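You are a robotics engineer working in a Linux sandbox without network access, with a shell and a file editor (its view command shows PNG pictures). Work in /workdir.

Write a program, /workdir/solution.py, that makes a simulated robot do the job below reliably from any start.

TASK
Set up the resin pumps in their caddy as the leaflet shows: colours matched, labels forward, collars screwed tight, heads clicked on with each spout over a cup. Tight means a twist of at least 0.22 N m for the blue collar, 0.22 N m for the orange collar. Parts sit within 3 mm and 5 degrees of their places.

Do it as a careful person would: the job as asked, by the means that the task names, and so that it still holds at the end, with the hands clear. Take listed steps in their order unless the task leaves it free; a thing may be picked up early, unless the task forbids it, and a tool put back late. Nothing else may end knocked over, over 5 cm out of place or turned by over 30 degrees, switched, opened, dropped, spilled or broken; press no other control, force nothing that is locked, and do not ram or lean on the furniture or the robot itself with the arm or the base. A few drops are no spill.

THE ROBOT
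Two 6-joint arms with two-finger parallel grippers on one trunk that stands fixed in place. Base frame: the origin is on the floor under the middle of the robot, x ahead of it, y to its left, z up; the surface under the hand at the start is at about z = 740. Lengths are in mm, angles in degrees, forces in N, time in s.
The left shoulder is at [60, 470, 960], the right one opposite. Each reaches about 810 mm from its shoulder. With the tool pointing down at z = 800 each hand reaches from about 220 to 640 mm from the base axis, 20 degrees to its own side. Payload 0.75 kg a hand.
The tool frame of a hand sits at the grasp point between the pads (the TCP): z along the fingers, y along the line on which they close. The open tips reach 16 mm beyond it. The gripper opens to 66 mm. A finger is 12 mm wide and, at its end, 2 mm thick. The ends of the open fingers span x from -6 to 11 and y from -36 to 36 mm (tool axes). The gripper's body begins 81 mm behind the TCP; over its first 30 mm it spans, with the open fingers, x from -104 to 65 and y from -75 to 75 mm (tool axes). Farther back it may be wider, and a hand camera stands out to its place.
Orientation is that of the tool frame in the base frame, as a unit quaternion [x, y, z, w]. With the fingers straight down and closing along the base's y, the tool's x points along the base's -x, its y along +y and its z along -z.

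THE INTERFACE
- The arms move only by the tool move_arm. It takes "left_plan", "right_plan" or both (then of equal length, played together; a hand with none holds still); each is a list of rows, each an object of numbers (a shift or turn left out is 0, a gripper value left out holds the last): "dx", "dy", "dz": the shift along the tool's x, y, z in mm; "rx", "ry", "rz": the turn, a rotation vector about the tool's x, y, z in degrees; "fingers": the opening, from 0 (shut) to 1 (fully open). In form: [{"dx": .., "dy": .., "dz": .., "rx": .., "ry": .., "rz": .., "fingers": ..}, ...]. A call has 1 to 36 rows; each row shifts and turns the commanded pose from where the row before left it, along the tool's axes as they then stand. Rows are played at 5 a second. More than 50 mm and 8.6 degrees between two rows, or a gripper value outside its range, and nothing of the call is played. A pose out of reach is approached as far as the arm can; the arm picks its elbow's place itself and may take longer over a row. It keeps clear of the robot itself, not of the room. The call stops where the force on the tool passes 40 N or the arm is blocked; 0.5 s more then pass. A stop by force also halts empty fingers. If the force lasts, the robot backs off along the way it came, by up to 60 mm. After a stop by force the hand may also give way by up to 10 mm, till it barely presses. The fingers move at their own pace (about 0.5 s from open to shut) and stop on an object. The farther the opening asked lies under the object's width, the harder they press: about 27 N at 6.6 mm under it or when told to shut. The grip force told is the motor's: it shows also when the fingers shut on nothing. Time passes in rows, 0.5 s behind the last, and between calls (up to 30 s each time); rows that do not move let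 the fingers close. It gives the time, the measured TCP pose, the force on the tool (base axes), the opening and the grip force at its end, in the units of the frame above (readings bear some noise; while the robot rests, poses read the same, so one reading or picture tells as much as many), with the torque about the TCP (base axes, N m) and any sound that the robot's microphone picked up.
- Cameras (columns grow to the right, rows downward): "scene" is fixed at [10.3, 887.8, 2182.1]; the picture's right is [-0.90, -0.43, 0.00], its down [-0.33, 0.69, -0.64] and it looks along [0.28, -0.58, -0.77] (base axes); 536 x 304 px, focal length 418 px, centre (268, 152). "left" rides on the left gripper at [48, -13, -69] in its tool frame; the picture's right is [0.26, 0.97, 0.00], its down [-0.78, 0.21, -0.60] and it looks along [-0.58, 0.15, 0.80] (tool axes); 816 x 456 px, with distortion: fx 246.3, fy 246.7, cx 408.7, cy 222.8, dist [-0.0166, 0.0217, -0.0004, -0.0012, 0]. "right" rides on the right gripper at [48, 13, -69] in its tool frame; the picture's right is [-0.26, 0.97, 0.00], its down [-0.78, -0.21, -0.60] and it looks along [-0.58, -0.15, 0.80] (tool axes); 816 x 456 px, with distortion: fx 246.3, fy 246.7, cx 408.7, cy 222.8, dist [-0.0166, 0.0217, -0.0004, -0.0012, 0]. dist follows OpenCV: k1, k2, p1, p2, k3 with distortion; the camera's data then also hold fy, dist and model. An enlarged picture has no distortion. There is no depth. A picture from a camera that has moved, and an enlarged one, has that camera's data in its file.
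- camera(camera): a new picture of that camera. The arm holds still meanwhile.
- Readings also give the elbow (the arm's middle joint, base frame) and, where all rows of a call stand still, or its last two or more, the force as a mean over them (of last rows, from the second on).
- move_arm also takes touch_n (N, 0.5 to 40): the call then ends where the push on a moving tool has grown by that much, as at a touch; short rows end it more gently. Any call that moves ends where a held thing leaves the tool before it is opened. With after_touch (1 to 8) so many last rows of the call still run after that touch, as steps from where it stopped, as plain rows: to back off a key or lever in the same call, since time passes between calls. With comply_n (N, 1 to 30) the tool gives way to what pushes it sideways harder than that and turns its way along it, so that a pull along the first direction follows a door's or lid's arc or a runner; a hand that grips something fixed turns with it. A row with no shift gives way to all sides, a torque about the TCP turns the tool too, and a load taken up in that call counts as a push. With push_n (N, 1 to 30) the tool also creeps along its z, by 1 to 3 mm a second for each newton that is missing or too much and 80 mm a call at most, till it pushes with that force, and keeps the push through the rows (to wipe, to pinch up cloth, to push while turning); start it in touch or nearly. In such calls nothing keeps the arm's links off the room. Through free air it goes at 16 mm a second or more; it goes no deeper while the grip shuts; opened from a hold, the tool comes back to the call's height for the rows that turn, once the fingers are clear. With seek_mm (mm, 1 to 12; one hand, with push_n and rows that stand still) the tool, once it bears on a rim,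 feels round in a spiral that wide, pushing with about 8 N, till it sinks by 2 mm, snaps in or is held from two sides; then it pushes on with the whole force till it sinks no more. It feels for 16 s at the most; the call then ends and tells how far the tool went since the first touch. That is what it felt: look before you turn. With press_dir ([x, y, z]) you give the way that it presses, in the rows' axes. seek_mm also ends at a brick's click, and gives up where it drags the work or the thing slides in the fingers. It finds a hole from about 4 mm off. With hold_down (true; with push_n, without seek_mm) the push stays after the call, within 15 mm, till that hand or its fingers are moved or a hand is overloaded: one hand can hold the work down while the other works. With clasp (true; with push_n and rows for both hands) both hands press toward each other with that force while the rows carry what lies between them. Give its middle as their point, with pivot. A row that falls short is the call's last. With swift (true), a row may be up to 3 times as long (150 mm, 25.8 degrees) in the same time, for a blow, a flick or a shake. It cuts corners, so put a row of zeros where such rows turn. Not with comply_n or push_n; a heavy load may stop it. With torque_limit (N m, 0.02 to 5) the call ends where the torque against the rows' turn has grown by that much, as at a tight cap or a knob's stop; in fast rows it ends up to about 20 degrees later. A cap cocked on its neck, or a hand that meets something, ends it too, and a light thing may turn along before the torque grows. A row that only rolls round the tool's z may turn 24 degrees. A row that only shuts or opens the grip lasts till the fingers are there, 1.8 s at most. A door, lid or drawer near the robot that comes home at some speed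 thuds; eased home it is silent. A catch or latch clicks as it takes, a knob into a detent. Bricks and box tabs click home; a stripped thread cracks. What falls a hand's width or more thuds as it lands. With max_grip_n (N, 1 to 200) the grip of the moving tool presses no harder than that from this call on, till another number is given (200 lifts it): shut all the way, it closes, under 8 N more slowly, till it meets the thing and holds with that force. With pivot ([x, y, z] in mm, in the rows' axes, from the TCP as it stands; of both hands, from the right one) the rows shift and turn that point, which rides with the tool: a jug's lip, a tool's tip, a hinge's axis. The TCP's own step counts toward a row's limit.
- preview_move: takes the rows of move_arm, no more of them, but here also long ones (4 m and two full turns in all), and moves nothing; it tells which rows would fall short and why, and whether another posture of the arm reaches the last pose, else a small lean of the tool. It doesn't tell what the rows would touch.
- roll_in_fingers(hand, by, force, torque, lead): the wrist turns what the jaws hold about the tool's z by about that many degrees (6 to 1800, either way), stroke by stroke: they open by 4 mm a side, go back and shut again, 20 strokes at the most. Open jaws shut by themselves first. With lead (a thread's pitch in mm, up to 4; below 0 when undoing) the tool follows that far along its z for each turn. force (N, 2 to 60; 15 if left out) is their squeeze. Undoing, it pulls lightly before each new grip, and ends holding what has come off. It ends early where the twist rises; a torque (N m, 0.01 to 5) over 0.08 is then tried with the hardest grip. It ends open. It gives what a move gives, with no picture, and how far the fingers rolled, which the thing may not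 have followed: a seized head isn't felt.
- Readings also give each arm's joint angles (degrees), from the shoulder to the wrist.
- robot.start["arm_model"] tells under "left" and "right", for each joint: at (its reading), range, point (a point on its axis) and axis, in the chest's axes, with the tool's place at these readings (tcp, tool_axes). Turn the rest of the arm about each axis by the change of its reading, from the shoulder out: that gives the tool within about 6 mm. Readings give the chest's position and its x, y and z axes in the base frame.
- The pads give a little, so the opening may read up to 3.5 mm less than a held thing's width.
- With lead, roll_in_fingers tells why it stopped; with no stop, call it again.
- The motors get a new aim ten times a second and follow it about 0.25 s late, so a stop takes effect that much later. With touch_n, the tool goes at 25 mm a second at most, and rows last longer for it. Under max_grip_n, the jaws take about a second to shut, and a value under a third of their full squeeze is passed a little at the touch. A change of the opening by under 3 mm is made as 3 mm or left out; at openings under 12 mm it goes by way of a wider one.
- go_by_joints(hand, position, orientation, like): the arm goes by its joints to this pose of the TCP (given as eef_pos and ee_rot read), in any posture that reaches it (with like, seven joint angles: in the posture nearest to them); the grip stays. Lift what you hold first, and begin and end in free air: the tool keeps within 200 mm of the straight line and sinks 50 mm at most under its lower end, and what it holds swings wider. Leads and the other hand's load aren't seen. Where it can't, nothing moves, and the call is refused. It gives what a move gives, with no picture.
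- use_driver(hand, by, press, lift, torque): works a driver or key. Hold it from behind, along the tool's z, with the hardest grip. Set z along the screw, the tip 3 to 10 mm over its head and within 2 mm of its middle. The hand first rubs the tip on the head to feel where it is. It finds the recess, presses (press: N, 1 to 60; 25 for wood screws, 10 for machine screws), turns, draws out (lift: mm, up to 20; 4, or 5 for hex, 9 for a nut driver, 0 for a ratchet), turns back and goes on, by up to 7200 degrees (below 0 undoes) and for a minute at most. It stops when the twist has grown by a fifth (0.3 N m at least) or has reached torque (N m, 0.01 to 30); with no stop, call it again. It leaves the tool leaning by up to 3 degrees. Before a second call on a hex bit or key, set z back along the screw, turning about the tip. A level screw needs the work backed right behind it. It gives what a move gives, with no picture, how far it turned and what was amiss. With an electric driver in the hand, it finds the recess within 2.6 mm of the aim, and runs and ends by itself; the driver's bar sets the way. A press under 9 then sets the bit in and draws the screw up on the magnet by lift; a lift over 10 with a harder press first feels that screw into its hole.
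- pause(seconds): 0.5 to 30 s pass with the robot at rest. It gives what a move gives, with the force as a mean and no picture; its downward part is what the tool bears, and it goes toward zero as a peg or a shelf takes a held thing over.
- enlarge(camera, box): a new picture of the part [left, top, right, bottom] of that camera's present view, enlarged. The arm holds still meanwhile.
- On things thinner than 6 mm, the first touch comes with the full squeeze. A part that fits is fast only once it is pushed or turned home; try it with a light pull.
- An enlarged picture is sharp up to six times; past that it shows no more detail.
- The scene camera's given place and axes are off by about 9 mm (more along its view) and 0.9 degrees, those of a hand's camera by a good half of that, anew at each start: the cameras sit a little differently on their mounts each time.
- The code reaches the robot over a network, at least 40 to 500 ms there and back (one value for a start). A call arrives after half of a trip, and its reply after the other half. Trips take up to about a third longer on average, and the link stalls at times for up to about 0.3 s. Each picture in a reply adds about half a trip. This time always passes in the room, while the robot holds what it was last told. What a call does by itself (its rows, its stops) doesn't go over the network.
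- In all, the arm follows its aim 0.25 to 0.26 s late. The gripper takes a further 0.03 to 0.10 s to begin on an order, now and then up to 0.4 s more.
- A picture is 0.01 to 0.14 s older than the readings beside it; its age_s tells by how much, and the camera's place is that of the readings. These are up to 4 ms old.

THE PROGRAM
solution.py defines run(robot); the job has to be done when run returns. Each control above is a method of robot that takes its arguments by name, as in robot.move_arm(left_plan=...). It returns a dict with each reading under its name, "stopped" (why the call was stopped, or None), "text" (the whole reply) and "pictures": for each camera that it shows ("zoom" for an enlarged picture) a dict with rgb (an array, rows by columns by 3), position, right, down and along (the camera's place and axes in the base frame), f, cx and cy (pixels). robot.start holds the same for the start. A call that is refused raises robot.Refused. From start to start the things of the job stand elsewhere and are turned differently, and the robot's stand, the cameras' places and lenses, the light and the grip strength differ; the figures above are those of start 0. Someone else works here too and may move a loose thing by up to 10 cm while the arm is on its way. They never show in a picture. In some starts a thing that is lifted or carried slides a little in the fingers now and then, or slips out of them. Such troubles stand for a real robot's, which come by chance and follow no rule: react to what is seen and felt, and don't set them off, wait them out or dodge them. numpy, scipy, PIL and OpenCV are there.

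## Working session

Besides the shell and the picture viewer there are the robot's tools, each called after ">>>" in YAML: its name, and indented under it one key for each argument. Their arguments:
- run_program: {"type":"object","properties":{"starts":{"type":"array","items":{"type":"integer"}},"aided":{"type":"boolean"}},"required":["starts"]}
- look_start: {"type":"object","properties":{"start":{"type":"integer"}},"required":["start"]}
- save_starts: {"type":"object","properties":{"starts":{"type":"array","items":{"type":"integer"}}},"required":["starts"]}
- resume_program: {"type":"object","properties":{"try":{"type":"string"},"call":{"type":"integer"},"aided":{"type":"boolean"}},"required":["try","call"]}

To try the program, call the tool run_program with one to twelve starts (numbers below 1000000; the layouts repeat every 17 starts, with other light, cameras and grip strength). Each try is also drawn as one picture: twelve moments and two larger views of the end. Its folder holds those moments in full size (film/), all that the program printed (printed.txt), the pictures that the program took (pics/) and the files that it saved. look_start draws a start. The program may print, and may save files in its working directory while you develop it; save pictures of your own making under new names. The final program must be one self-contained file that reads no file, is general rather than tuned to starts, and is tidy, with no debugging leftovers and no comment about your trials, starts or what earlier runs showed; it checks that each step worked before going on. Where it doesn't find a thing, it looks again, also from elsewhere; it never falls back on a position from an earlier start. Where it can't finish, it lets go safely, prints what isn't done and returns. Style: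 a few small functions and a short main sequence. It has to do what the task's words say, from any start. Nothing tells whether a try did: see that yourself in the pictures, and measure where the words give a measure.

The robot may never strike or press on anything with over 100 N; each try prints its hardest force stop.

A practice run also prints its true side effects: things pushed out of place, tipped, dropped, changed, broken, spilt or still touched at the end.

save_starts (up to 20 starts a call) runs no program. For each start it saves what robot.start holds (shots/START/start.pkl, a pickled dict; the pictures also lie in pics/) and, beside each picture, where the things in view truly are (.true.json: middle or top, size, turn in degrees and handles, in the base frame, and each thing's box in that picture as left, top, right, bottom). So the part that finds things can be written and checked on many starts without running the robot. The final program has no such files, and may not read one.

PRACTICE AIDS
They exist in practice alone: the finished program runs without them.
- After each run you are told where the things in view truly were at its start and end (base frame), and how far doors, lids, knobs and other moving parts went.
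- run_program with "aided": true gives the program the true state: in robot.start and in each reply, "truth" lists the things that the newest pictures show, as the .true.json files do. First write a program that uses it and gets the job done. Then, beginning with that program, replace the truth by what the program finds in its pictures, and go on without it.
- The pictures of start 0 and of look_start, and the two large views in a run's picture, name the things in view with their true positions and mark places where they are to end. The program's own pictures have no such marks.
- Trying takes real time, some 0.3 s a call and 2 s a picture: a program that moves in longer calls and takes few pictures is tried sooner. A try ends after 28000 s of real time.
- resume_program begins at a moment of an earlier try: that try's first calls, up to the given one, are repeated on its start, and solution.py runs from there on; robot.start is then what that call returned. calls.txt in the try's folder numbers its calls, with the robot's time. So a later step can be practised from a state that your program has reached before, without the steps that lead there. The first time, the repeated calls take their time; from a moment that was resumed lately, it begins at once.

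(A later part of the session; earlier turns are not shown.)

```bash
cd /workdir; ls; wc -l src/*.py; cat build.sh; ls dev
```

```text
__pycache__
build.sh
dev
pics
runs
shots
solution.py
src
start0
v
   241 src/a_geometry.py
   117 src/b_world.py
   257 src/c_arm.py
   269 src/d_vision.py
   242 src/e_find.py
   184 src/f_plan.py
   186 src/g_look.py
   244 src/h_grip.py
   410 src/i_hands.py
   211 src/j_steps.py
    50 src/z_main.py
  2411 total
#!/bin/bash
# ./build.sh            final program;  ./build.sh dev [main.py]  with hooks
cd /workdir
if [ -z "$1" ]; then cat src/*.py > solution.py
elif [ -n "$2" ]; then cat src/*.py $2 dev/hook.py > solution.py
else cat src/*.py dev/hook.py > solution.py; fi
python3 -m py_compile solution.py && wc -l solution.py
base.py
cad.pkl
cal.py
ed.py
eng0.py
hook.py
kinfit.py
lay.py
ld.py
lg
ls_
m_bot.py
m_col.py
m_fric.py
m_head.py
m_screw.py
m_sing.py
m_stair.py
m_survey.py
mkres
mont.py
off.py
s1.py
t1.py
t2.py
t3.py
t4.py
t5.py
t6.py
t7.py
t8.py
t9.py
tips.pkl
u1.py
u2.py
u3.py
u4.py
u5.py
w1.py
w10.py
w11.py
w12.py
w13.py
w14.py
w15.py
w16.py
w17.py
w18.py
w19.py
w2.py
w20.py
w21.py
w22.py
w23.py
w24.py
w25.py
w26.py
w27.py
w28.py
w29.py
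w3.py
w30.py
w31.py
w32.py
w4.py
w5.py
w6.py
w7.py
w8.py
w9.py
```

```bash
cd /workdir; cat src/i_hands.py
```

```text
# ---------------------------------------------------------------- taking and letting go

HEADROOM = {"bottle": 4, "pump": 4, "collar": 7.5, "head": 7.5, "cup": 4}  # how far above its place a thing may bear
NUDGED = np.array([1, 1, 0.1, 0.1, 0.1, 0.5])  # how far the work may have shifted a thing that stands in it


def has_moved(thing, before):
    change = untwist(inv(before) @ thing.pose())
    return norm(thing.middle() - carry(before, thing.centre)) > 14 or norm(change[3:]) > 14


def approach(arm, thing, grip, opening, posture):
    """Goes to a posture short of a grip and then closer, making sure that the thing is still there."""
    before = thing.pose()
    make_way(arm)
    go(arm, posture, opening)
    for short in (BACK_OFF, 0.55 * BACK_OFF):
        settle(arm, thing.pose() @ grip @ shift(z=-short), 3, tries=2)
        if not recognise(arm, thing) or has_moved(thing, before):
            raise Trouble(f"the {thing} is not where it was")
    settle(arm, thing.pose() @ grip @ shift(z=-short), 2.5, tries=2)


def close_on(arm, thing, grip, width, posture):
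    """Moves in from a posture short of the grip and pinches the thing."""
    approach(arm, thing, grip, opening_for(width), posture)
    if settle(arm, thing.pose() @ grip, 2.2, tries=4, blocked=7) < 5:
        centre(arm, thing.pose() @ grip)
        set_fingers(arm, 0, max_grip_n=SQUEEZE[thing.kind])
        if -7 < arm.opening - width < 8:
            return
    thing.loosen(spread(5, 5) if thing.kind in LIES else FLAT / 5)
    let_go(arm, opening_for(width))
    raise Trouble(f"the fingers did not get hold of the {thing}")


def hold(arm, thing, grip):
    """From now on the thing goes with this hand."""
    thing.put(arm.pose() @ inv(grip), spread(2, 3), arm)
    arm.held, arm.width = thing, arm.opening


def still_holds(arm):
    return arm.opening > arm.width - 5


def check_grip(arm, *also, slid=1.0):
    """Measures how the held thing sits in the fingers; gives whether it showed, and the picture, which takes in these points too."""
    thing = arm.held
    if not still_holds(arm):
        raise Trouble(f"the {thing} has slipped out of the fingers")
    thing.loosen(slid * spread(1.5, 2))
    picture = photograph(arm, np.vstack([thing.marks(100, 15), *also]))
    return confirm(picture, thing) or refit(picture, thing), picture


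def let_go(arm, opening):
    """Opens the fingers and draws them back."""
    if arm.held and arm.held.parent is arm:
        arm.held.put(arm.held.pose(), spread(3, 4))
    set_fingers(arm, opening)
    arm.held = None
    slide(arm, arm.pose() @ shift(z=-BACK_OFF))


def pick_up(thing, options, grip):
    arm, (pose, width) = options.arm, options.grips.one(grip)
    try:
        close_on(arm, thing, pose, width, options.q[0][grip])
    except Trouble:
        options.grips.costs[:, options.grips.widths == width] += 1
        raise
    thing.taken_from = thing.pose()
    hold(arm, thing, pose)
    slide(arm, shift(z=LIFT[thing.kind]) @ arm.pose(), 10)
    check_grip(arm)


def hand_over(giver, grip, width):
    """Passes what one hand holds to the other, which takes it with this grip."""
    thing, taker = giver.held, giver.other()
    offering, waiting = meeting(giver, thing, grip)
    go(giver, offering)
    check_grip(giver)
    close_on(taker, thing, grip, width, waiting)
    hold(taker, thing, grip)
    let_go(giver, opening_for(giver.width))
    check_grip(taker)
    park(giver)


def landmarks(base):
    """The things that show where a base is: with a pump, also its bottle and the collar that is screwed onto that."""
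    if base.kind != "pump":
        return [base]
    collar = world.one("collar", base.colour)
    return [world.one("bottle", base.colour), base] + [collar] * collar.fast


def compare(arm, place, watched):
    """Measures the held thing against the base of its place."""
    thing = arm.held
    seat = carry(place.pose(), thing.corners[thing.corners[:, 2] > -20] * 1.2)
    seen, *pictures = check_grip(arm, seat, slid=0.2)
    if watched:
        pictures.append(photograph(arm.other(), np.vstack([thing.marks(100, 10 if seen else 40), seat])))
        seen = confirm(pictures[1], thing) or refit(pictures[1], thing) or seen
    if place.base and not seen:
        raise Trouble(f"the {thing} does not show in the fingers")
    if place.base and not sum(confirm(picture, mark) for picture in pictures for mark in landmarks(place.base)):
        base = landmarks(place.base)[0]
        before = base.pose()
        if not recognise(arm.other() if watched else arm, base) or has_moved(base, before):
            raise Trouble(f"the {base} is not where it was")


def vagueness(thing, base):
    """The level direction in which it is least clear where a thing's foot is over a base, as long as the doubt."""
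    foot = carry(thing.pose(), thing.corners[:, 2].min() * UP)[0]
    H = (adjoint(shift(*-foot)) @ (thing.jacobian() - base.jacobian()))[:2]
    sizes, ways = np.linalg.eigh(H @ world.covariance @ H.T)
    return np.r_[ways[:, -1], 0] * np.sqrt(sizes[-1])


def call_watcher(arm, place, directions):
    """Brings the other hand's camera to look at a place from a side not yet listed, and lists it; tells whether it could."""
    spot, vague = place.pose()[:3, 3] + 20 * UP, unit(vagueness(arm.held, place.base))
    unlike = directions[-2:] + [spot - arm.camera.pose()[:3, 3], vague - 0.45 * UP, -vague - 0.45 * UP]
    with contextlib.suppress(Trouble):
        watcher = look([arm.other()], spot, 160, 65, unlike, arm.held, place.heights[0])
        directions.append(spot - watcher.camera.pose()[:3, 3])
        return True


def size_up(arm, place, directions):
    """Measures the held thing against its place from one side after another till that is clear; tells whether it is watched."""
    watched = False
    landmarks(place.base)[0].loosen(NUDGED)
    for _ in range(3):
        watched = call_watcher(arm, place, directions) or watched
        compare(arm, place, watched)
        log("SITS vague", arm.held, vagueness(arm.held, place.base))
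        if norm(vagueness(arm.held, place.base)) < 1.3:
            break
    return watched


def wiggle(arm, point):
    """Moves this point of the tool round a small spiral and back to its middle; gives why it stopped, if it did."""
    angles = np.arange(0, 1100, 45)
    spiral = carry(turn("z", angles), [(1, 0, 0)])[:, 0] * np.interp(angles, (0, 900, 1080), (1.5, 4.5, 0))[:, None]
    return follow(arm, [fine_step(arm, point, aside, weights=(4, 4, 0.2)) for aside in spiral], 2, 1)


def ease_down(arm, goal, point, rim, loose=True):
    """Lowers the tool towards goal in small steps till it bears on something; gives how far it stays above.

    Till it is past the rim, the wrist steers it; where a loose fit catches, it is wiggled once.
    """
    def miss():
        return (carry(goal, point) - carry(arm.pose(), point))[0]

    reach = -arm.screws(arm.pose()[:3, 3])[2, 1]
    pressed, waited, wiggles = 0, 0, int(loose)
    while miss()[2] < 1.5:
        height, steering, sink = -miss()[2], 0.7 * (-miss()[2] > rim - 3 and pressed < 3), 0
        if pressed < 0.66 * reach + 2 * (wiggles < loose) + 8 * (height > rim + 5):
            waited = waited + 1 if height < rim + 7 and steering * norm(miss()[:2]) > 1 and waited < 2 else 0
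            sink, turning = 0 if waited else 3, untwist(goal @ inv(arm.pose()))[3:] * steering
            move = np.r_[miss()[:2] * steering, -sink]
            if follow(arm, [fine_step(arm, point, move, turning, (4, 4, 1 if sink else 0.2), sink > 0)]):
                raise Trouble(f"the {arm.name} hand was stopped")
        elif wiggles and height > 3:
            wiggle(arm, point)
            wiggles -= 1
        else:
            break
        sunk = height + miss()[2]
        pressed = 0 if sunk > 2.5 else max(pressed + sink - sunk, 0)
    if pressed > 3:
        strain_by(arm, np.eye(6)[1] * (1 - pressed) / reach)
    return -miss()[2]


def askew(thing, place):
    return angle_between(thing.pose()[:3, 2], place.pose()[:3, 2]) > 8


def bring_over(arm, place):
    """Carries the held thing to above its place; gives the turn in which it will sit."""
    thing = arm.held
    grips = Grips(inv(thing.local)[None], [arm.width], place.extra[:, None])
    options = Options(arm, thing, place.pose(), place.heights[0], grips)
    options.costs += detour(options, arm.joints(), options.q[2])
    heading = next(options.ranked(), None)
    if heading is None:
        raise Trouble(f"the {thing} cannot be set down as it is held")
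    make_way(arm)
    go(arm, options.q[2][heading])
    check_grip(arm)
    return turn("z", HEADINGS[heading[0]])


def lower(arm, place, heading, watched):
    """Lowers the held thing into its place, looking at both on the way; if it tips or catches, lifts it again and gives False."""
    thing = arm.held
    for height in place.heights:
        goal = shift(z=height) @ place.pose() @ heading @ inv(thing.local)
        if askew(thing, place) or settle(arm, goal, 2.5, carry(thing.local, -height * UP), tries=2, blocked=8) > 10:
            break
        compare(arm, place, watched)
    else:
        above = ease_down(arm, place.pose() @ heading @ inv(thing.local), thing.local[:3, 3], height - 10)
        if above < HEADROOM[thing.kind] or not place.base:
            return True
    slide(arm, shift(z=place.heights[0] + place.pose()[2, 3] - thing.pose()[2, 3]) @ arm.pose(), 10)
    return False


def set_down(arm, place):
    """Sets the held thing down in its place; starts anew, watched from another side, if it turns in the fingers or catches."""
    thing, directions = arm.held, []
    if place.base:
        thing.seats[place.base] = place.local
    for _ in range(4):
        heading = bring_over(arm, place)
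        if not askew(thing, place) and lower(arm, place, heading, place.base and size_up(arm, place, directions)):
            thing.put(likeness(thing, place.pose() @ heading, thing.pose()), spread(2, 3), place.base)
            return make_way(arm)
    raise Trouble(f"the {thing} does not go into its place")


def plan_drag(thing, frame, grips):
    """The options, grip and shift that best drag a thing into the open; the grips are given in a frame on it."""
    drags = turn("z", HEADINGS)[:, None] @ shift(np.arange(10, 71, 10)) @ turn("z", -HEADINGS)[:, None]
    ends, choices = carry(drags[:, -1], thing.middle())[:, 0], []
    for arm in world.arms:
        options = Options(arm, thing, frame, 10, grips)
        distances = options.room.tree.query
        free = distances(carry(drags, thing.marks(60)))[0].min(2).sum(1) + 3 * distances(ends + 80 * UP)[0]
        for grip, way in itertools.product(itertools.islice(options.ranked(), 25), np.flatnonzero(in_work_area(ends - (60, 0, 0)))):
            pose, width = grips.one(grip)
            path = follow_range(arm, options.room, drags[way] @ frame @ pose, options.q[1][grip], width)
            if len(path) == len(drags[way]):
                choices.append((options.costs[grip] + 2 * strain(path[-1]) - free[way] / 50, options, grip, drags[way, -1]))
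    if not choices:
        raise Trouble(f"no grip takes the {thing}")
    return min(choices, key=lambda choice: choice[0])[1:]


def pinch_foot(bottle):
    """Takes a lying bottle by its foot; gives the arm, the opening that frees it, and the shift to be made."""
    lean = np.arange(-90, 91, 10)
    grips = Grips(shift(z=14) @ turn("y", lean), 0 * lean + 56, 0.0, (0, 90, 180, 270))
    options, grip, drag = plan_drag(bottle, bottle.pose(), grips)
    close_on(options.arm, bottle, *grips.one(grip), options.q[0][grip])
    return options.arm, FULL_OPENING, drag


def bear_on_top(thing):
    """Sets the closed fingertips on a thing; gives the arm, its opening, and the shift to be made."""
    top = shift(*thing.middle()[:2], thing.marks(300)[:, 2].max() - 3)
    lean, roll = combos(range(0, 51, 10), range(0, 360, 30))
    tips = Grips(turn("y", 180 + lean) @ turn("z", roll) @ shift(*-FINGERTIPS), 0 * lean, lean / 20)
    options, grip, drag = plan_drag(thing, top, tips)
    arm, pose = options.arm, inv(thing.pose()) @ top @ tips.poses[grip]
    approach(arm, thing, pose, 0, options.q[0][grip])
    settle(arm, shift(z=9) @ thing.pose() @ pose, 2, tries=3)
    ease_down(arm, shift(z=-7) @ thing.pose() @ pose, FINGERTIPS, 8, loose=False)
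    slide(arm, shift(z=-10) @ arm.pose(), 8)
    return arm, 0, drag


def draw_out(thing):
    """Drags a thing that no grip lifts out into the open."""
    arm, opening, drag = (pinch_foot if thing.kind == "bottle" else bear_on_top)(thing)
    slide(arm, drag @ arm.pose(), 8)
    thing.put(drag @ thing.pose(), spread(8, 12))
    let_go(arm, opening)


def carry_towards(thing, goal):
    """Takes a thing to its place or, failing that, to where it can be taken better."""
    for padding in (PADDING, 0, -4):
        cost, options, grip, second, place = plan_transfer(thing, goal, padding)
        if np.isfinite(cost):
            break
    else:
        return draw_out(thing)
    arm = options.arm
    pick_up(thing, options, grip)
    if second:
        hand_over(arm, *options.grips.one(second))
        arm = arm.other()
    set_down(arm, place)
    let_go(arm, opening_for(arm.width))


def lay_aside(arm):
    """Lifts what the hand holds and leaves it in a free place or where it came from, as low as the hand can go."""
    thing = arm.held
    with contextlib.suppress(Trouble):
        slide(arm, shift(z=LIFT[thing.kind]) @ arm.pose())
    places = [*rest_places(thing), Place(thing, None, thing.taken_from, (LIFT[thing.kind], 10))]
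    for spare, place in itertools.product((0, 5, 12, 30), places):
        with contextlib.suppress(Trouble):
            if still_holds(arm):
                return set_down(arm, Place(thing, place.base, shift(z=spare) @ place.local, place.heights, place.extra))


def recover():
    """Empties the hands after a step has gone wrong."""
    for arm in world.arms:
        thing = arm.held
        if thing:
            if still_holds(arm):
                lay_aside(arm)
            lost = not still_holds(arm)
            with contextlib.suppress(Trouble):
                let_go(arm, opening_for(arm.width))
            thing.known = not lost


# ---------------------------------------------------------------- drawing the caddy within reach

WORK_PLACE = np.array([335.0, -75.0, 180.0])
LAG_PER_MM = 2.3


def flat_pose(place):
    return shift(place[..., 0], place[..., 1], TABLE) @ turn("z", place[..., 2])


@functools.cache
def caddy_grips(caddy):
    """Grips on the two inner pocket walls together, and for a long reach on one outer wall."""
    y, flip, lean, side = combos((12, 20, 28, 36, 44), (90, -90), range(-40, 41, 10), (-14, -7, 0, 7, 14))
    tips = turn("y", 180 + lean) @ turn("x", side) @ shift(z=-13)
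    both = shift(0, y, 25 + np.abs(side) / 3) @ turn("z", flip) @ tips
    one = [shift(x, y, 26) @ turn("z", flip) @ tips for x in (-86, 86)]
    cost = np.abs(side) / 5 + np.abs(lean) / 40
    grips = Grips(np.vstack([both] + one), np.repeat([52.5, 4.8, 4.8], len(y)), np.r_[cost, cost + 9, cost + 9], [0])
    hands = {width: hand_pieces(1, opening_for(width))[5:] for width in set(grips.widths)}
    cross_walls = caddy.cloud[np.abs(caddy.cloud[:, 1] - POCKET["blue"][1]) > 28]
    for kind, width in enumerate(grips.widths):
        gap = -depth_inside(hands[width], carry(inv(grips.poses[0, kind]), cross_walls))
        grips.costs[0, kind] += 2 * ramp(gap, 14, 5) if gap > 5 else np.inf
    return grips


def caddy_way(caddy, room):
    """Poses along which the caddy slides to the work place, as clear of other things as can be."""
    start = np.r_[caddy.pose()[:2, 3], WORK_PLACE[2] + wrap(yaw_of(caddy.pose()) - WORK_PLACE[2])]
    rim, draw = caddy.pieces[0].skin(14), np.random.default_rng(0)
    rim = rim[(rim[:, 2] < 8) & (np.abs(rim[:, :2] / (110, 75)).max(1) > 0.9)]
    best, least = np.array([start + (WORK_PLACE - start) * share for share in (0, 0.3, 0.6, 1)]), np.inf
    for trial in range(600):
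        stops = best + draw.normal(size=(4, 3)) * np.outer((0, 1, 1, 0.3), (1, 1, 0.6)) * trial * (600 - trial) / 4000
        path = np.vstack([np.linspace(a, b, 12, endpoint=False) for a, b in zip(stops, stops[1:])] + [stops[-1]])
        points = carry(flat_pose(path), rim)
        gaps = np.minimum(room.tree.query(points, distance_upper_bound=30)[0], points[..., 0] - STAND_FRONT).min(1)
        cost = (8 * np.maximum(ramp(gaps, 30, 0) - ramp(gaps[0], 30, 0) * (gaps[0] < 20) / 2, 0).max() ** 2 + 4 * ramp(gaps, 30, 0).mean()
                + norm(np.diff(stops, axis=0) * (1, 1, 1.5), axis=1).sum() / 150 + norm((stops[-1] - WORK_PLACE) / (15, 20, 8)) ** 2)
        if cost < least:
            best, least, way = stops, cost, path
    return flat_pose(way)


def haul(arm, room, poses, width):
    """Takes the hand that holds the caddy through these poses; gives by how much the caddy's turn lags at the end.

    The lag shows in how far the walls prise the fingers open, and the hand turns on by as much.
    """
    shut, lead, lag = arm.opening, 0, 0
    for part in np.array_split(poses, 3) + [poses[[-1] * 4]] * 2:
        turned = turn("z", np.linspace(lead, lag, len(part) + 1)[1:]) @ part
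        turned[:, :3, 3] = part[:, :3, 3]
        path = follow_range(arm, room, turned, arm.joints(), width)
        stopped = not len(path) or follow(arm, path, 8, 3)
        lead, lag = lag, -np.sign(arm.torque[2]) * LAG_PER_MM * max(arm.opening - shut, 0) * (width > 10)
        if stopped or len(path) < len(part):
            break
    return lag


def drag_caddy(caddy, leeway):
    """Takes the caddy by its pocket walls as far along its way as one grip allows; tells whether it was there."""
    arm = by_nearness(caddy.middle())[0]
    locate(caddy, 1, [arm])
    options = Options(arm, caddy, caddy.pose(), 10, caddy_grips(caddy))
    way = caddy_way(caddy, options.room)
    if norm(untwist(inv(caddy.pose()) @ way[-1]) / (22, 22, 99, 99, 99, 10)) < leeway:
        return True
    choices = []
    for grip in itertools.islice(options.ranked(), 60):
        width = options.grips.widths[grip[1]]
        path = follow_range(arm, options.room, way @ options.grips.poses[grip], options.q[1][grip], width)
        if len(path) > 3:
            choices.append((options.costs[grip] + strain(path).mean() - 12 * len(path) / len(way), grip, width, len(path)))
    if not choices:
        raise Trouble("the caddy is out of reach")
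    _, grip, width, count = min(choices)
    close_on(arm, caddy, options.grips.poses[grip], width, options.q[0][grip])
    lag = haul(arm, options.room, way[:count if width > 10 else min(count, 12)] @ inv(way[0]) @ arm.pose(), width)
    T = shift(*arm.pose()[:3, 3]) @ turn("z", -lag) @ shift(*-arm.pose()[:3, 3]) @ arm.pose() @ inv(options.grips.poses[grip])
    caddy.put(flat_pose(np.r_[T[:2, 3], yaw_of(T)]), FLAT / 3)
    relax(arm)
    let_go(arm, opening_for(width))
    return False
```

```bash
cd /workdir; cat src/j_steps.py src/z_main.py
```

```text
# ---------------------------------------------------------------- the steps of the leaflet

COLLAR_RESTING, COLLAR_HOME, COLLAR_GRIP, COLLAR_WIDTH = -3.7, -12.9, 15.0, 35.7
PITCH, STROKE = 3.0, 268
TWISTS = (0.3, 0.28, 0.26)  # N m; the lesser ones are for fingers that slip before the first
HEAD_HOME, HEAD_TOP = 24.0, 25.0


def learn_label(bottle):
    """Looks at a bottle from one side after another till its label shows."""
    directions = []
    while len(directions) < 4 and not label_of(bottle):
        view(bottle, 55, directions)
    return label_of(bottle)


def place_for(thing, colour):
    """Where the leaflet puts a thing; None for a bottle whose label does not show."""
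    caddy = world.one("caddy")
    if thing.kind == "bottle":
        if not learn_label(thing):
            return None
        thing.colour, face = label_of(thing)
        return Place(thing, caddy, shift(*POCKET[thing.colour], CADDY_FLOOR) @ turn("z", -90 * face), (48, 34))
    if thing.kind == "cup":
        return Place(thing, caddy, shift(*RING[colour], CADDY_FLOOR), (32, 18))
    if thing.kind == "pump":
        return Place(thing, world.one("bottle", colour), shift(z=BOTTLE_HEIGHT), PUMP_HEIGHTS)
    pump = world.one("pump", colour)
    if thing.kind == "collar":
        return Place(thing, pump, shift(z=COLLAR_RESTING), (54, 34, 16))
    forward = turn("z", yaw_of(caddy.pose()) - 90 - yaw_of(pump.pose()))
    return Place(thing, pump, shift(z=HEAD_HOME) @ forward, (32, 22))


def misplacement(thing, place):
    """How far a thing is from its place: aside and above in mm, tilted and turned in degrees."""
    T = inv(place.pose()) @ thing.pose()
    return norm(T[:2, 3]), T[2, 3], angle_between(T[:3, 2], UP), yaw_of(T) * (SYMMETRY[thing.kind] > 0)


def sits(thing, place):
    aside, above, tilted, turned = misplacement(thing, place)
    log("SITS", thing, np.array([aside, above, tilted, turned]))
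    return aside < 4.5 and above < HEADROOM[thing.kind] and tilted < 8 and abs(turned) < 30


def centre_on(thing, base, doubt, height=None):
    """Takes a round thing to be upright on the axis of its base, at this height or as high as it was."""
    height = height or (inv(base.pose()) @ thing.pose())[2, 3]
    thing.put(likeness(thing, base.pose() @ shift(z=height), thing.pose()), doubt, base)


def install(thing, colour=None):
    """Brings a thing into its place and sees that it sits there."""
    for _ in range(5):
        locate(thing, 1)
        place = place_for(thing, colour)
        if place and sits(thing, place):
            return thing.put(thing.pose(), spread(0.5, 0.5), place.base)
        world.snaps = 0
        carry_towards(thing, place)
    raise Trouble(f"the {thing} does not get to its place")


def from_above(thing, tool, width, headings=HEADINGS):
    """The arm, grip, width and posture with which a tool pose on a thing's axis is best reached."""
    grips, choices = Grips(tool[None], [width], 0.0, headings), []
    for arm in world.arms:
        options = Options(arm, thing, thing.pose(), 0, grips)
        choices += [(options.costs[grip] + abs(options.q[1][grip][5]) / 90, options, grip) for grip in options.ranked()]
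    if not choices:
        raise Trouble(f"the {thing} cannot be reached from above")
    _, options, grip = min(choices, key=lambda choice: choice[0])
    return options.arm, thing, *grips.one(grip), options.q[0][grip]


def spin(arm, angle, pace, sink=0.0, **options):
    """Turns the tool about its axis by the last joint while it sinks by so much; gives why it stopped."""
    end = fine_step(arm, (0, 0, 0), -sink * UP, sinking=True) + angle * np.eye(6)[5]
    return follow(arm, np.linspace(arm.joints(), end, int(abs(angle) / 5) + 2)[1:], 35, pace, **options)


def stroke(arm, collar, angle, pace, torque):
    """Takes a fresh grip on the collar and screws it on; tells whether it came to resist with this torque."""
    set_fingers(arm, opening_for(COLLAR_WIDTH))
    spin(arm, -STROKE / 2 - arm.readings[5], 8)
    goal = likeness(collar, collar.pose(), arm.pose() @ turn("y", 180)) @ shift(z=COLLAR_GRIP) @ turn("y", 180)
    settle(arm, goal, 2, tries=3)
    centre(arm, goal)
    set_fingers(arm, 0)
    if abs(arm.opening - COLLAR_WIDTH + 1) > 3:
        raise Trouble(f"the fingers have missed the {collar}")
    start, thread = arm.readings[5], max(collar.local[2, 3] - COLLAR_HOME, 0)
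    stopped = spin(arm, angle, pace, min(angle * PITCH / 360, thread), torque_limit=torque)
    collar.local = shift(z=-min((arm.readings[5] - start) * PITCH / 360, thread)) @ collar.local
    log("ROLL", round(arm.readings[5] - start), torque, stopped)
    return "torque" in (stopped or "")


def tighten(collar):
    """Screws a collar down till it resists, proves the twist slowly, and sees that it is all the way down."""
    arm, *grip = from_above(collar, shift(z=COLLAR_GRIP) @ turn("y", 180), COLLAR_WIDTH)
    bottle, pump = world.one("bottle", collar.colour), world.one("pump", collar.colour)
    close_on(arm, *grip)
    collar.put(shift(*collar.middle() - collar.centre), spread(1, 1), pump)
    try:
        tight = any(stroke(arm, collar, STROKE, 8, 0.15) and any(stroke(arm, collar, 24, 1, torque) for torque in TWISTS)
                    for _ in range(8))
    finally:
        let_go(arm, opening_for(COLLAR_WIDTH))
        centre_on(collar, pump, (0.4, 0.4, 3, 3, 3, 3))
        bottle.loosen(2 * NUDGED)
    locate(collar, 2)
    _, above, tilted, _ = misplacement(collar, place_for(collar, collar.colour))
    log("SITS screwed", tight, above + COLLAR_RESTING - COLLAR_HOME, tilted)
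    if not tight or above + COLLAR_RESTING > COLLAR_HOME + 4.5 or tilted > 6:
        raise Trouble(f"the {collar} is not screwed tight")


def press_till_snap(arm):
    """Pushes straight down with the fingertips, harder and harder and rocking them in between, till something snaps."""
    per_newton, force = -np.degrees(arm.screws(carry(arm.pose(), FINGERTIPS)[0])[2]) / 1000 / JOINT_STIFFNESS, 0
    for more in (20, 5, 5):
        if not world.snaps:
            if strain_by(arm, more * per_newton):
                return
            force += more
        if not world.snaps and wiggle(arm, FINGERTIPS):
            return
    strain_by(arm, -force * per_newton)


def click_on(head):
    """Presses a head onto its stem till it is heard to snap."""
    arm, _, grip, _, posture = from_above(head, shift(z=HEAD_TOP) @ turn("y", 180) @ shift(*-FINGERTIPS), 0)
    approach(arm, head, grip, 15, posture)
    goal = shift(*carry(head.pose(), HEAD_TOP * UP)[0]) @ turn("z", yaw_of(arm.pose())) @ turn("x", 180) @ shift(*-FINGERTIPS)
    settle(arm, goal @ shift(z=-6), 2, tries=3)
    ease_down(arm, goal @ shift(z=3), FINGERTIPS, 5, loose=False)
    press_till_snap(arm)
    slide(arm, arm.pose() @ shift(z=-BACK_OFF))
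    head.loosen(spread(1, 4))
    if not world.snaps:
        raise Trouble(f"the {head} does not click")


def aim_spout(head):
    """Turns a head till its spout points at the ring."""
    for _ in range(5):
        head.loosen(spread(1, 3))
        locate(head, 2)
        turned = misplacement(head, place_for(head, head.colour))[3]
        log("SITS spout", turned)
        if abs(turned) < 2.2:
            return
        arm, *grip = from_above(head, shift(z=22) @ turn("y", 180), 26, [0, 180])
        close_on(arm, *grip)
        head.loosen(spread(1, 3))
        track(photograph(arm, head.marks(100, 12)), head)
        turned = misplacement(head, place_for(head, head.colour))[3]
        spin(arm, turned, 1)
        head.local = head.local @ turn("z", -turned)
        let_go(arm, opening_for(26))
    raise Trouble(f"the spout of the {head} does not stay over its ring")


def fit_pump(pump):
    install(pump, pump.colour)
    centre_on(pump, pump.parent, spread(0.4, 0.4), BOTTLE_HEIGHT)


def fit_collar(collar):
    install(collar, collar.colour)
    tighten(collar)
    centre_on(collar, world.one("pump", collar.colour), spread(0.4, 0.4))
    collar.fast = True


def fit_head(head):
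    if not head.fast:
        install(head, head.colour)
        aim_spout(head)
        click_on(head)
        head.fast = True
    aim_spout(head)


def bring_caddy():
    caddy = world.one("caddy")
    if not any(drag_caddy(caddy, leeway) for leeway in np.linspace(1, 1.8, 7)):
        raise Trouble("the caddy does not come within reach")
    world.one("rack").loosen(FLAT / 3)
    find_rack()
    check_loose_things()


def attempt(step, *arguments):
    """Does a step, and does it again from the beginning if it goes wrong; tells whether it worked."""
    for _ in range(4):
        try:
            step(*arguments)
            return True
        except Exception as trouble:
            print(trouble)
            log(traceback.format_exc() if not isinstance(trouble, Trouble) else "")
                recover()
    return False


def furnish(robot):
    """Sets up the arms and the things to be found."""
    world.begin(robot)
    world.arms += [Arm("left", 1), Arm("right", -1)]
    world.things += [Thing("caddy", caddy_pieces()), Thing("leaflet", leaflet_pieces()),
                     Thing("rack", rack_pieces(*COLOURS)), Thing("board", board_pieces())]
    for colour in COLOURS:
        world.things += [Thing("bottle", bottle_pieces()), Thing("pump", pump_pieces(colour), colour),
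                         Thing("collar", collar_pieces(colour), colour), Thing("head", head_pieces(colour), colour),
                         Thing("cup", cup_pieces())]


def fit_bottles():
    for bottle in sorted(world.all("bottle"), key=lambda bottle: bottle.middle()[0]):
        install(bottle)


def fit_cup(colour):
    ring = carry(world.one("caddy").pose(), (*RING[colour], 0))
    free = [cup for cup in world.all("cup") if cup.colour in (None, colour)]
    cup = min(free, key=lambda cup: (cup.colour != colour, norm(cup.middle() - ring)))
    cup.colour = colour
    install(cup, colour)


def look_over():
    """Sees that the later steps have left spouts and cups as they should be."""
    for colour in COLOURS:
        fit_head(world.one("head", colour))
    for colour in COLOURS:
        fit_cup(colour)


def leaflet_steps():
    """What is to be done, in the order of the leaflet."""
    steps = [("bottles in their pockets", fit_bottles)]
    steps += [(f"{colour} pump in its bottle", fit_pump, world.one("pump", colour)) for colour in COLOURS]
    steps += [(f"{colour} collar tight", fit_collar, world.one("collar", colour)) for colour in COLOURS]
    steps += [(f"{colour} head clicked on", fit_head, world.one("head", colour)) for colour in COLOURS]
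    return steps + [(f"cup under the {colour} spout", fit_cup, colour) for colour in COLOURS] + [("last look", look_over)]


def run(robot):
    furnish(robot)
    todo = [("finding the parts", survey), ("caddy within reach", bring_caddy)] + leaflet_steps()
    while todo and attempt(*todo[0][1:]):
        todo.pop(0)
    for arm in world.arms:
        attempt(park, arm)
    print("Not done: " + ", ".join(step[0] for step in todo) if todo else "All done.")
```

```bash
cd /workdir; cat src/h_grip.py; cat dev/w23.py
```

```text
# ---------------------------------------------------------------- choosing grips

# Where each kind may be pinched: height on its axis, width, step between the headings that suit, and a cost.
GRIP_SITES = {"bottle": [(119, 27.4, 15, 0.0), (80, 56, 90, 1.0), (55, 56, 90, 1.0)],
              "pump": [(9, 14, 15, 0.0), (27, 8, 15, 0.3)],
              "collar": [(10, 35.7, 15, 0.0)],
              "head": [(19, 26, 15, 0.0), (2, 17, 15, 0.5)],
              "cup": [(31, 35, 15, 0.0), (16, 32, 15, 0.5)]}
SQUEEZE = {"caddy": 200, "bottle": 200, "pump": 200, "collar": 200, "head": 200, "cup": 6}
HEADINGS = np.arange(0, 360, 15)
BACK_OFF = 45.0


def opening_for(width):
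    return min(width + 20, FULL_OPENING)


def depth_inside(pieces, points):
    """How deep the deepest of the points lies in the pieces; below 0 if all are outside."""
    return max(-(points @ piece.planes[:, :3].T + piece.planes[:, 3]).max(1).min() for piece in pieces)


class Grips:
    """Tool poses in a thing's frame, by heading about its axis and by kind of grip, with widths and costs."""

    def __init__(self, poses, widths, costs=0.0, headings=HEADINGS):
        self.poses = turn("z", headings)[:, None] @ poses
        self.widths, self.costs = np.array(widths), costs + np.zeros(self.poses.shape[:2])

    def one(self, grip):
        return self.poses[grip], self.widths[grip[1]]


@functools.cache
def grips_on(thing):
    """The grips in which the fingers touch nothing of the thing but the place they pinch."""
    kinds = [(*site, lean, short) for site in GRIP_SITES[thing.kind] for lean in range(-180, 180, 10) for short in (0, 5, 10)]
    height, width, step, cost, lean, short = np.transpose(kinds)
    grips = Grips(shift(z=height) @ turn("y", 180 + lean) @ shift(z=-short), width, cost + (short / 10) ** 2)
    hands = {width: hand_pieces(1, width + 5) + hand_pieces(-1, width + 5)[4:5] for width in set(width)}
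    period = (SYMMETRY[thing.kind] or 15) // 15
    for heading, kind in itertools.product(range(period), range(len(kinds))):
        if HEADINGS[heading] % step[kind] or depth_inside(hands[width[kind]], carry(inv(grips.poses[heading, kind]), thing.cloud)) > -1.6:
            grips.costs[heading::period, kind] = np.inf
    return grips


class Options:
    """What it costs one arm to take a thing at pose T, or to leave it there, with each of the grips."""

    def __init__(self, arm, thing, T, rise, grips=None, padding=PADDING):
        self.arm, self.grips = arm, grips or grips_on(thing)
        self.room = Room(arm, thing, arm.other().hand, padding=padding)
        self.costs, self.checked = self.grips.costs.copy(), set()
        self.q, usable = np.zeros((3, *self.costs.shape, 6)), np.isfinite(self.costs)
        tool = T @ self.grips.poses[usable]
        self.q[:, usable], cost = postures(arm, tool @ shift(z=-BACK_OFF), tool, shift(z=rise) @ tool)
        self.costs[usable] += cost
        self.dangles = dangles(thing, self.grips.poses[0])
        if thing.kind == "bottle":
            self.costs[usable] += 6 * ramp(norm((tool[:, :3, 3] - carry(T, BOTTLE_WEIGHT))[:, :2], axis=1), 15, 55)

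    def check(self, grip):
        """Adds to a grip's cost for want of clearance; tells whether that was done before."""
        if grip in self.checked:
            return True
        self.checked.add(grip)
        back, at, up = self.q[:, grip[0], grip[1]]
        opening = opening_for(self.grips.widths[grip[1]])
        gap = self.room.clearance(at, opening, limit=16)
        if gap > 4:
            gap = min(gap, self.room.clearance(np.array([back, (back + at) / 2, (at + up) / 2, up]), opening, limit=16).min())
        self.costs[grip] += 3 * ramp(gap, 16, 4) ** 2 if gap > 4 else np.inf
        return False

    def ranked(self):
        """The usable grips, the cheapest first."""
        given = np.zeros(self.costs.shape)
        while np.isfinite((self.costs + given).min()):
            grip = np.unravel_index((self.costs + given).argmin(), given.shape)
            if self.check(grip):
                given[grip] = np.inf
                yield grip


def detour(options, a, b):
    """What it costs to carry the thing between postures: more if the wrist bends over, or if a bottle would swing."""
    a, b = np.broadcast_arrays(a, b)
    cost = np.nan_to_num(ramp(travel(a, b), 90, 270) + 2.5 * (a[..., 4] * b[..., 4] < 0))
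    risky = options.dangles & (np.abs(a[..., 4] * b[..., 4]) > 0)
    if risky.any():
        between = np.linspace(a[risky], b[risky], 5)[1:-1]
        axes = np.broadcast_to(options.grips.poses[..., 2, :3], a[..., :3].shape)[risky]
        cost[risky] += 4 * ~np.all(np.abs(levelled(options.arm, between, axes) - between) < 60, axis=(0, 2))
    return cost


def best_pair(take, leave, extra):
    """The cheapest grip for both taking and leaving a thing, given the extra cost of each heading it may end in."""
    turns = np.flatnonzero(np.isfinite(extra))
    ahead = (turns[:, None] + np.arange(len(HEADINGS))) % len(HEADINGS)
    extra = extra[turns, None, None] + detour(take, take.q[2], leave.q[2][ahead])
    while len(turns):
        totals = take.costs + leave.costs[ahead] + extra
        index, heading, kind = np.unravel_index(totals.argmin(), totals.shape)
        if not np.isfinite(totals.min()):
            break
        if take.check((heading, kind)) and leave.check((ahead[index, heading], kind)):
            return totals.min(), (heading, kind)
    return np.inf, None


@functools.cache
def swept_hand(side, width):
    """The pieces of a hand as it closes on this width, and points on them."""
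    pairs = zip(hand_pieces(side, width), hand_pieces(side, opening_for(width)))
    pieces = [Piece(np.vstack([shut.corners, wide.corners]), shut.colour) for shut, wide in pairs]
    return pieces, np.vstack([piece.skin(4 if piece.colour == "finger" else 16) for piece in pieces])


def hand_gap(giver, first, second):
    """How far apart two hands stay that hold one thing; each grip is a pose and a width."""
    pieces, points = swept_hand(giver.side, first[1])[0], swept_hand(-giver.side, second[1])[1]
    points = carry(inv(first[0]) @ second[0], points)
    fingers = [piece for piece in pieces if piece.colour == "finger"]
    return min(-depth_inside(fingers, points), -depth_inside([p for p in pieces if p not in fingers], points) - 6)


def best_handover(take, leave, extra):
    """The cheapest pair of grips for one hand to take a thing and the other to leave it: cost and both grips."""
    firsts, ends = list(itertools.islice(take.ranked(), 250)), list(itertools.islice(leave.ranked(), 250))
    seconds = {}
    for (heading, kind), turned in itertools.product(ends, np.flatnonzero(np.isfinite(extra))):
        grip = ((heading - turned) % len(HEADINGS), kind)
        seconds[grip] = min(seconds.get(grip, np.inf), leave.costs[heading, kind] + extra[turned])
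    best = (np.inf, None, None)
    if firsts and seconds:
        ways = take.grips.poses[tuple(np.transpose(firsts))][:, :3, 2], leave.grips.poses[tuple(np.transpose(list(seconds)))][:, :3, 2]
        facing = angle_between(ways[0][:, None], ways[1])
        costs = np.add.outer([take.costs[grip] for grip in firsts], list(seconds.values())) + 6 * ramp(facing, 130, 60) ** 2
        for i, j in zip(*np.unravel_index(np.argsort(costs, axis=None)[:4000], costs.shape)):
            if costs[i, j] >= best[0]:
                break
            first, second = firsts[i], list(seconds)[j]
            gap = hand_gap(take.arm, take.grips.one(first), leave.grips.one(second))
            if gap > 3 and costs[i, j] + 2 * ramp(gap, 9, 3) < best[0]:
                best = (costs[i, j] + 2 * ramp(gap, 9, 3), first, second)
    return best


# ---------------------------------------------------------------- planning a transfer

REST_SPOTS = [(245, 55), (250, 120), (330, 70), (490, -90), (260, -220), (260, 220), (270, -320), (520, -160)]
LIFT = {"bottle": 45, "pump": 135, "collar": 40, "head": 40, "cup": 30}
PUMP_HEIGHTS = (140, 128, 106, 26)


class Place:
    """Where a thing is to go: a pose on a base (None for the table), and the extra cost of each heading.

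    The heights are those above it at which to stop and look; below the last but 10 mm, the fit gets tight.
    """

    def __init__(self, thing, base, local, heights, extra=None):
        self.thing, self.base, self.local, self.heights, self.extra = thing, base, local, heights, extra
        if extra is None:
            self.extra = np.where((HEADINGS == 0) | (SYMMETRY[thing.kind] == 0), 0, np.inf)

    def pose(self):
        return self.base.pose() @ self.local if self.base else self.local

    def options(self):
        return [Options(arm, self.thing, self.pose(), self.heights[0]) for arm in world.arms]


def rest_places(thing, goal=None):
    """Free places where the thing can stand, each costed by the way on from there to a goal."""
    if thing.kind == "pump":
        places = [(world.one("rack"), shift(*RACK_HOLE[thing.colour]), PUMP_HEIGHTS)]
    else:
        room, radius = Room(world.arms[0], thing, world.arms[1].hand), norm(thing.corners[:, :2], axis=1).max()
        places = [(None, shift(*spot, TABLE), (30, 10)) for spot in REST_SPOTS
                  if room.tree.query((*spot, TABLE + 10))[0] > radius + 12]
    for where in places:
        place = Place(thing, *where, np.full(len(HEADINGS), 3.0))
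        for turned in range(len(HEADINGS) if goal else 0):
            extra = np.roll(goal.extra, turned)
            place.extra[turned] += min(best_pair(*pair, extra)[0] for pair in zip(goal.options, place.options))
        yield place


def plan_transfer(thing, goal, padding):
    """The best first leg towards a place: its cost, the first hand's options and grip, the second hand's grip or None, and its end."""
    takes = [Options(arm, thing, thing.pose(), LIFT[thing.kind], padding=padding) for arm in world.arms]
    plans = [(np.inf, None, None, None, None)]

    def carrying(place):
        for take, leave in zip(takes, place.options):
            cost, grip = best_pair(take, leave, place.extra)
            plans.append((cost, take, grip, None, place))

    def passing(place):
        for take, leave in zip(takes, place.options[::-1]):
            cost, grip, second = best_handover(take, leave, place.extra)
            plans.append((cost + 6, take, grip, second, place))

    def least():
        return min(plans, key=lambda plan: plan[0])

    if goal:
        carrying(goal)
    if least()[0] > 4.5:
        rests = [place for place in rest_places(thing, goal) if norm(place.pose()[:3, 3] - thing.pose()[:3, 3]) > 30]
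        for place in rests:
            carrying(place)
        if least()[0] > 8 and goal:
            passing(goal)
        for place in sorted(rests, key=lambda place: place.extra.min())[:3]:
            if least()[0] > 8 + place.extra.min():
                passing(place)
    return least()


def meeting(giver, thing, grip):
    """The postures in which one hand offers the thing and the other waits short of this grip on it."""
    turns = np.zeros((1500, 4, 4)) + np.eye(4)
    turns[:, :3, :3] = Rotation.random(len(turns), random_state=0).as_matrix()
    spots = np.random.default_rng(0).uniform((280, -70, 960), (400, 70, 1050), (len(turns), 3))
    poses, taker, back = shift(*spots.T) @ turns, giver.other(), shift(z=-BACK_OFF)
    giving, first = postures(giver, poses @ inv(thing.local), poses @ inv(thing.local) @ back)
    taking, second = postures(taker, poses @ grip @ back, poses @ grip)
    apart = (giver.links(giving[0])[3] - taker.links(taking[1])[3])[:, 1, 3] * giver.side
    cost = first + second + 4 * ramp(apart, 300, 100) + travel(giving[0], giver.joints()) / 100
    if thing.kind == "bottle":
        cost += angle_between(poses[:, :3, 2], UP) / 15
    rooms = Room(giver, taker.hand), Room(taker, giver.hand, thing)
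    for k in np.argsort(cost)[:np.isfinite(cost).sum()]:
        if (rooms[0].clearance(giving[:, k], giver.opening, load_points(thing, thing.local)).min() > 25
                and rooms[1].clearance(taking[:, k], FULL_OPENING).min() > 25):
            return giving[0, k], taking[0, k]
    raise Trouble(f"the hands cannot meet over the {thing}")


from off import *
log=lambda *a:0
def load(run,call):
    d=pickle.load(open(f'/workdir/runs/{run}/'+(call if call[0]=='p' else f's{int(call):03d}')+'.pkl','rb'));restore(d);world.one('rack').shape(rack_pieces())
    for a in world.arms: a.hand.shape(hand_pieces(a.side,a.opening))
if __name__=='__main__':
    load('028_start49','p098')
    t=world.one('collar','blue'); print(t.pose()[:3,3],t.pose()[:3,2])
    for pad in ():
        t0=time.time();r=plan_transfer(t,place_for(t,'blue'),pad);print(pad,r[0],r[1] and r[1].arm.name,r[2],r[3],time.time()-t0)
    for run in ('028_start38','028_start46','028_start35'):
        ss=sorted(glob.glob(f'/workdir/runs/{run}/s[0-9]*.pkl'));print(run,[os.path.basename(s) for s in ss][:5])
        for s in ss[1:4]:
            load(run,os.path.basename(s)[1:-4])
            for t in world.all('bottle'):
                if not label_of(t): print('no label');continue
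                t0=time.time();g=place_for(t,None)
                if sits(t,g): continue
                r=plan_transfer(t,g,8);print(os.path.basename(s),t,round(r[0],1),r[1] and r[1].arm.name,r[2],r[3],round(time.time()-t0,1))
                arm=r[1].arm;t0=time.time();p=route(arm,r[1].q[0][r[2]],66);print('  route',len(p),round(time.time()-t0,1))
```

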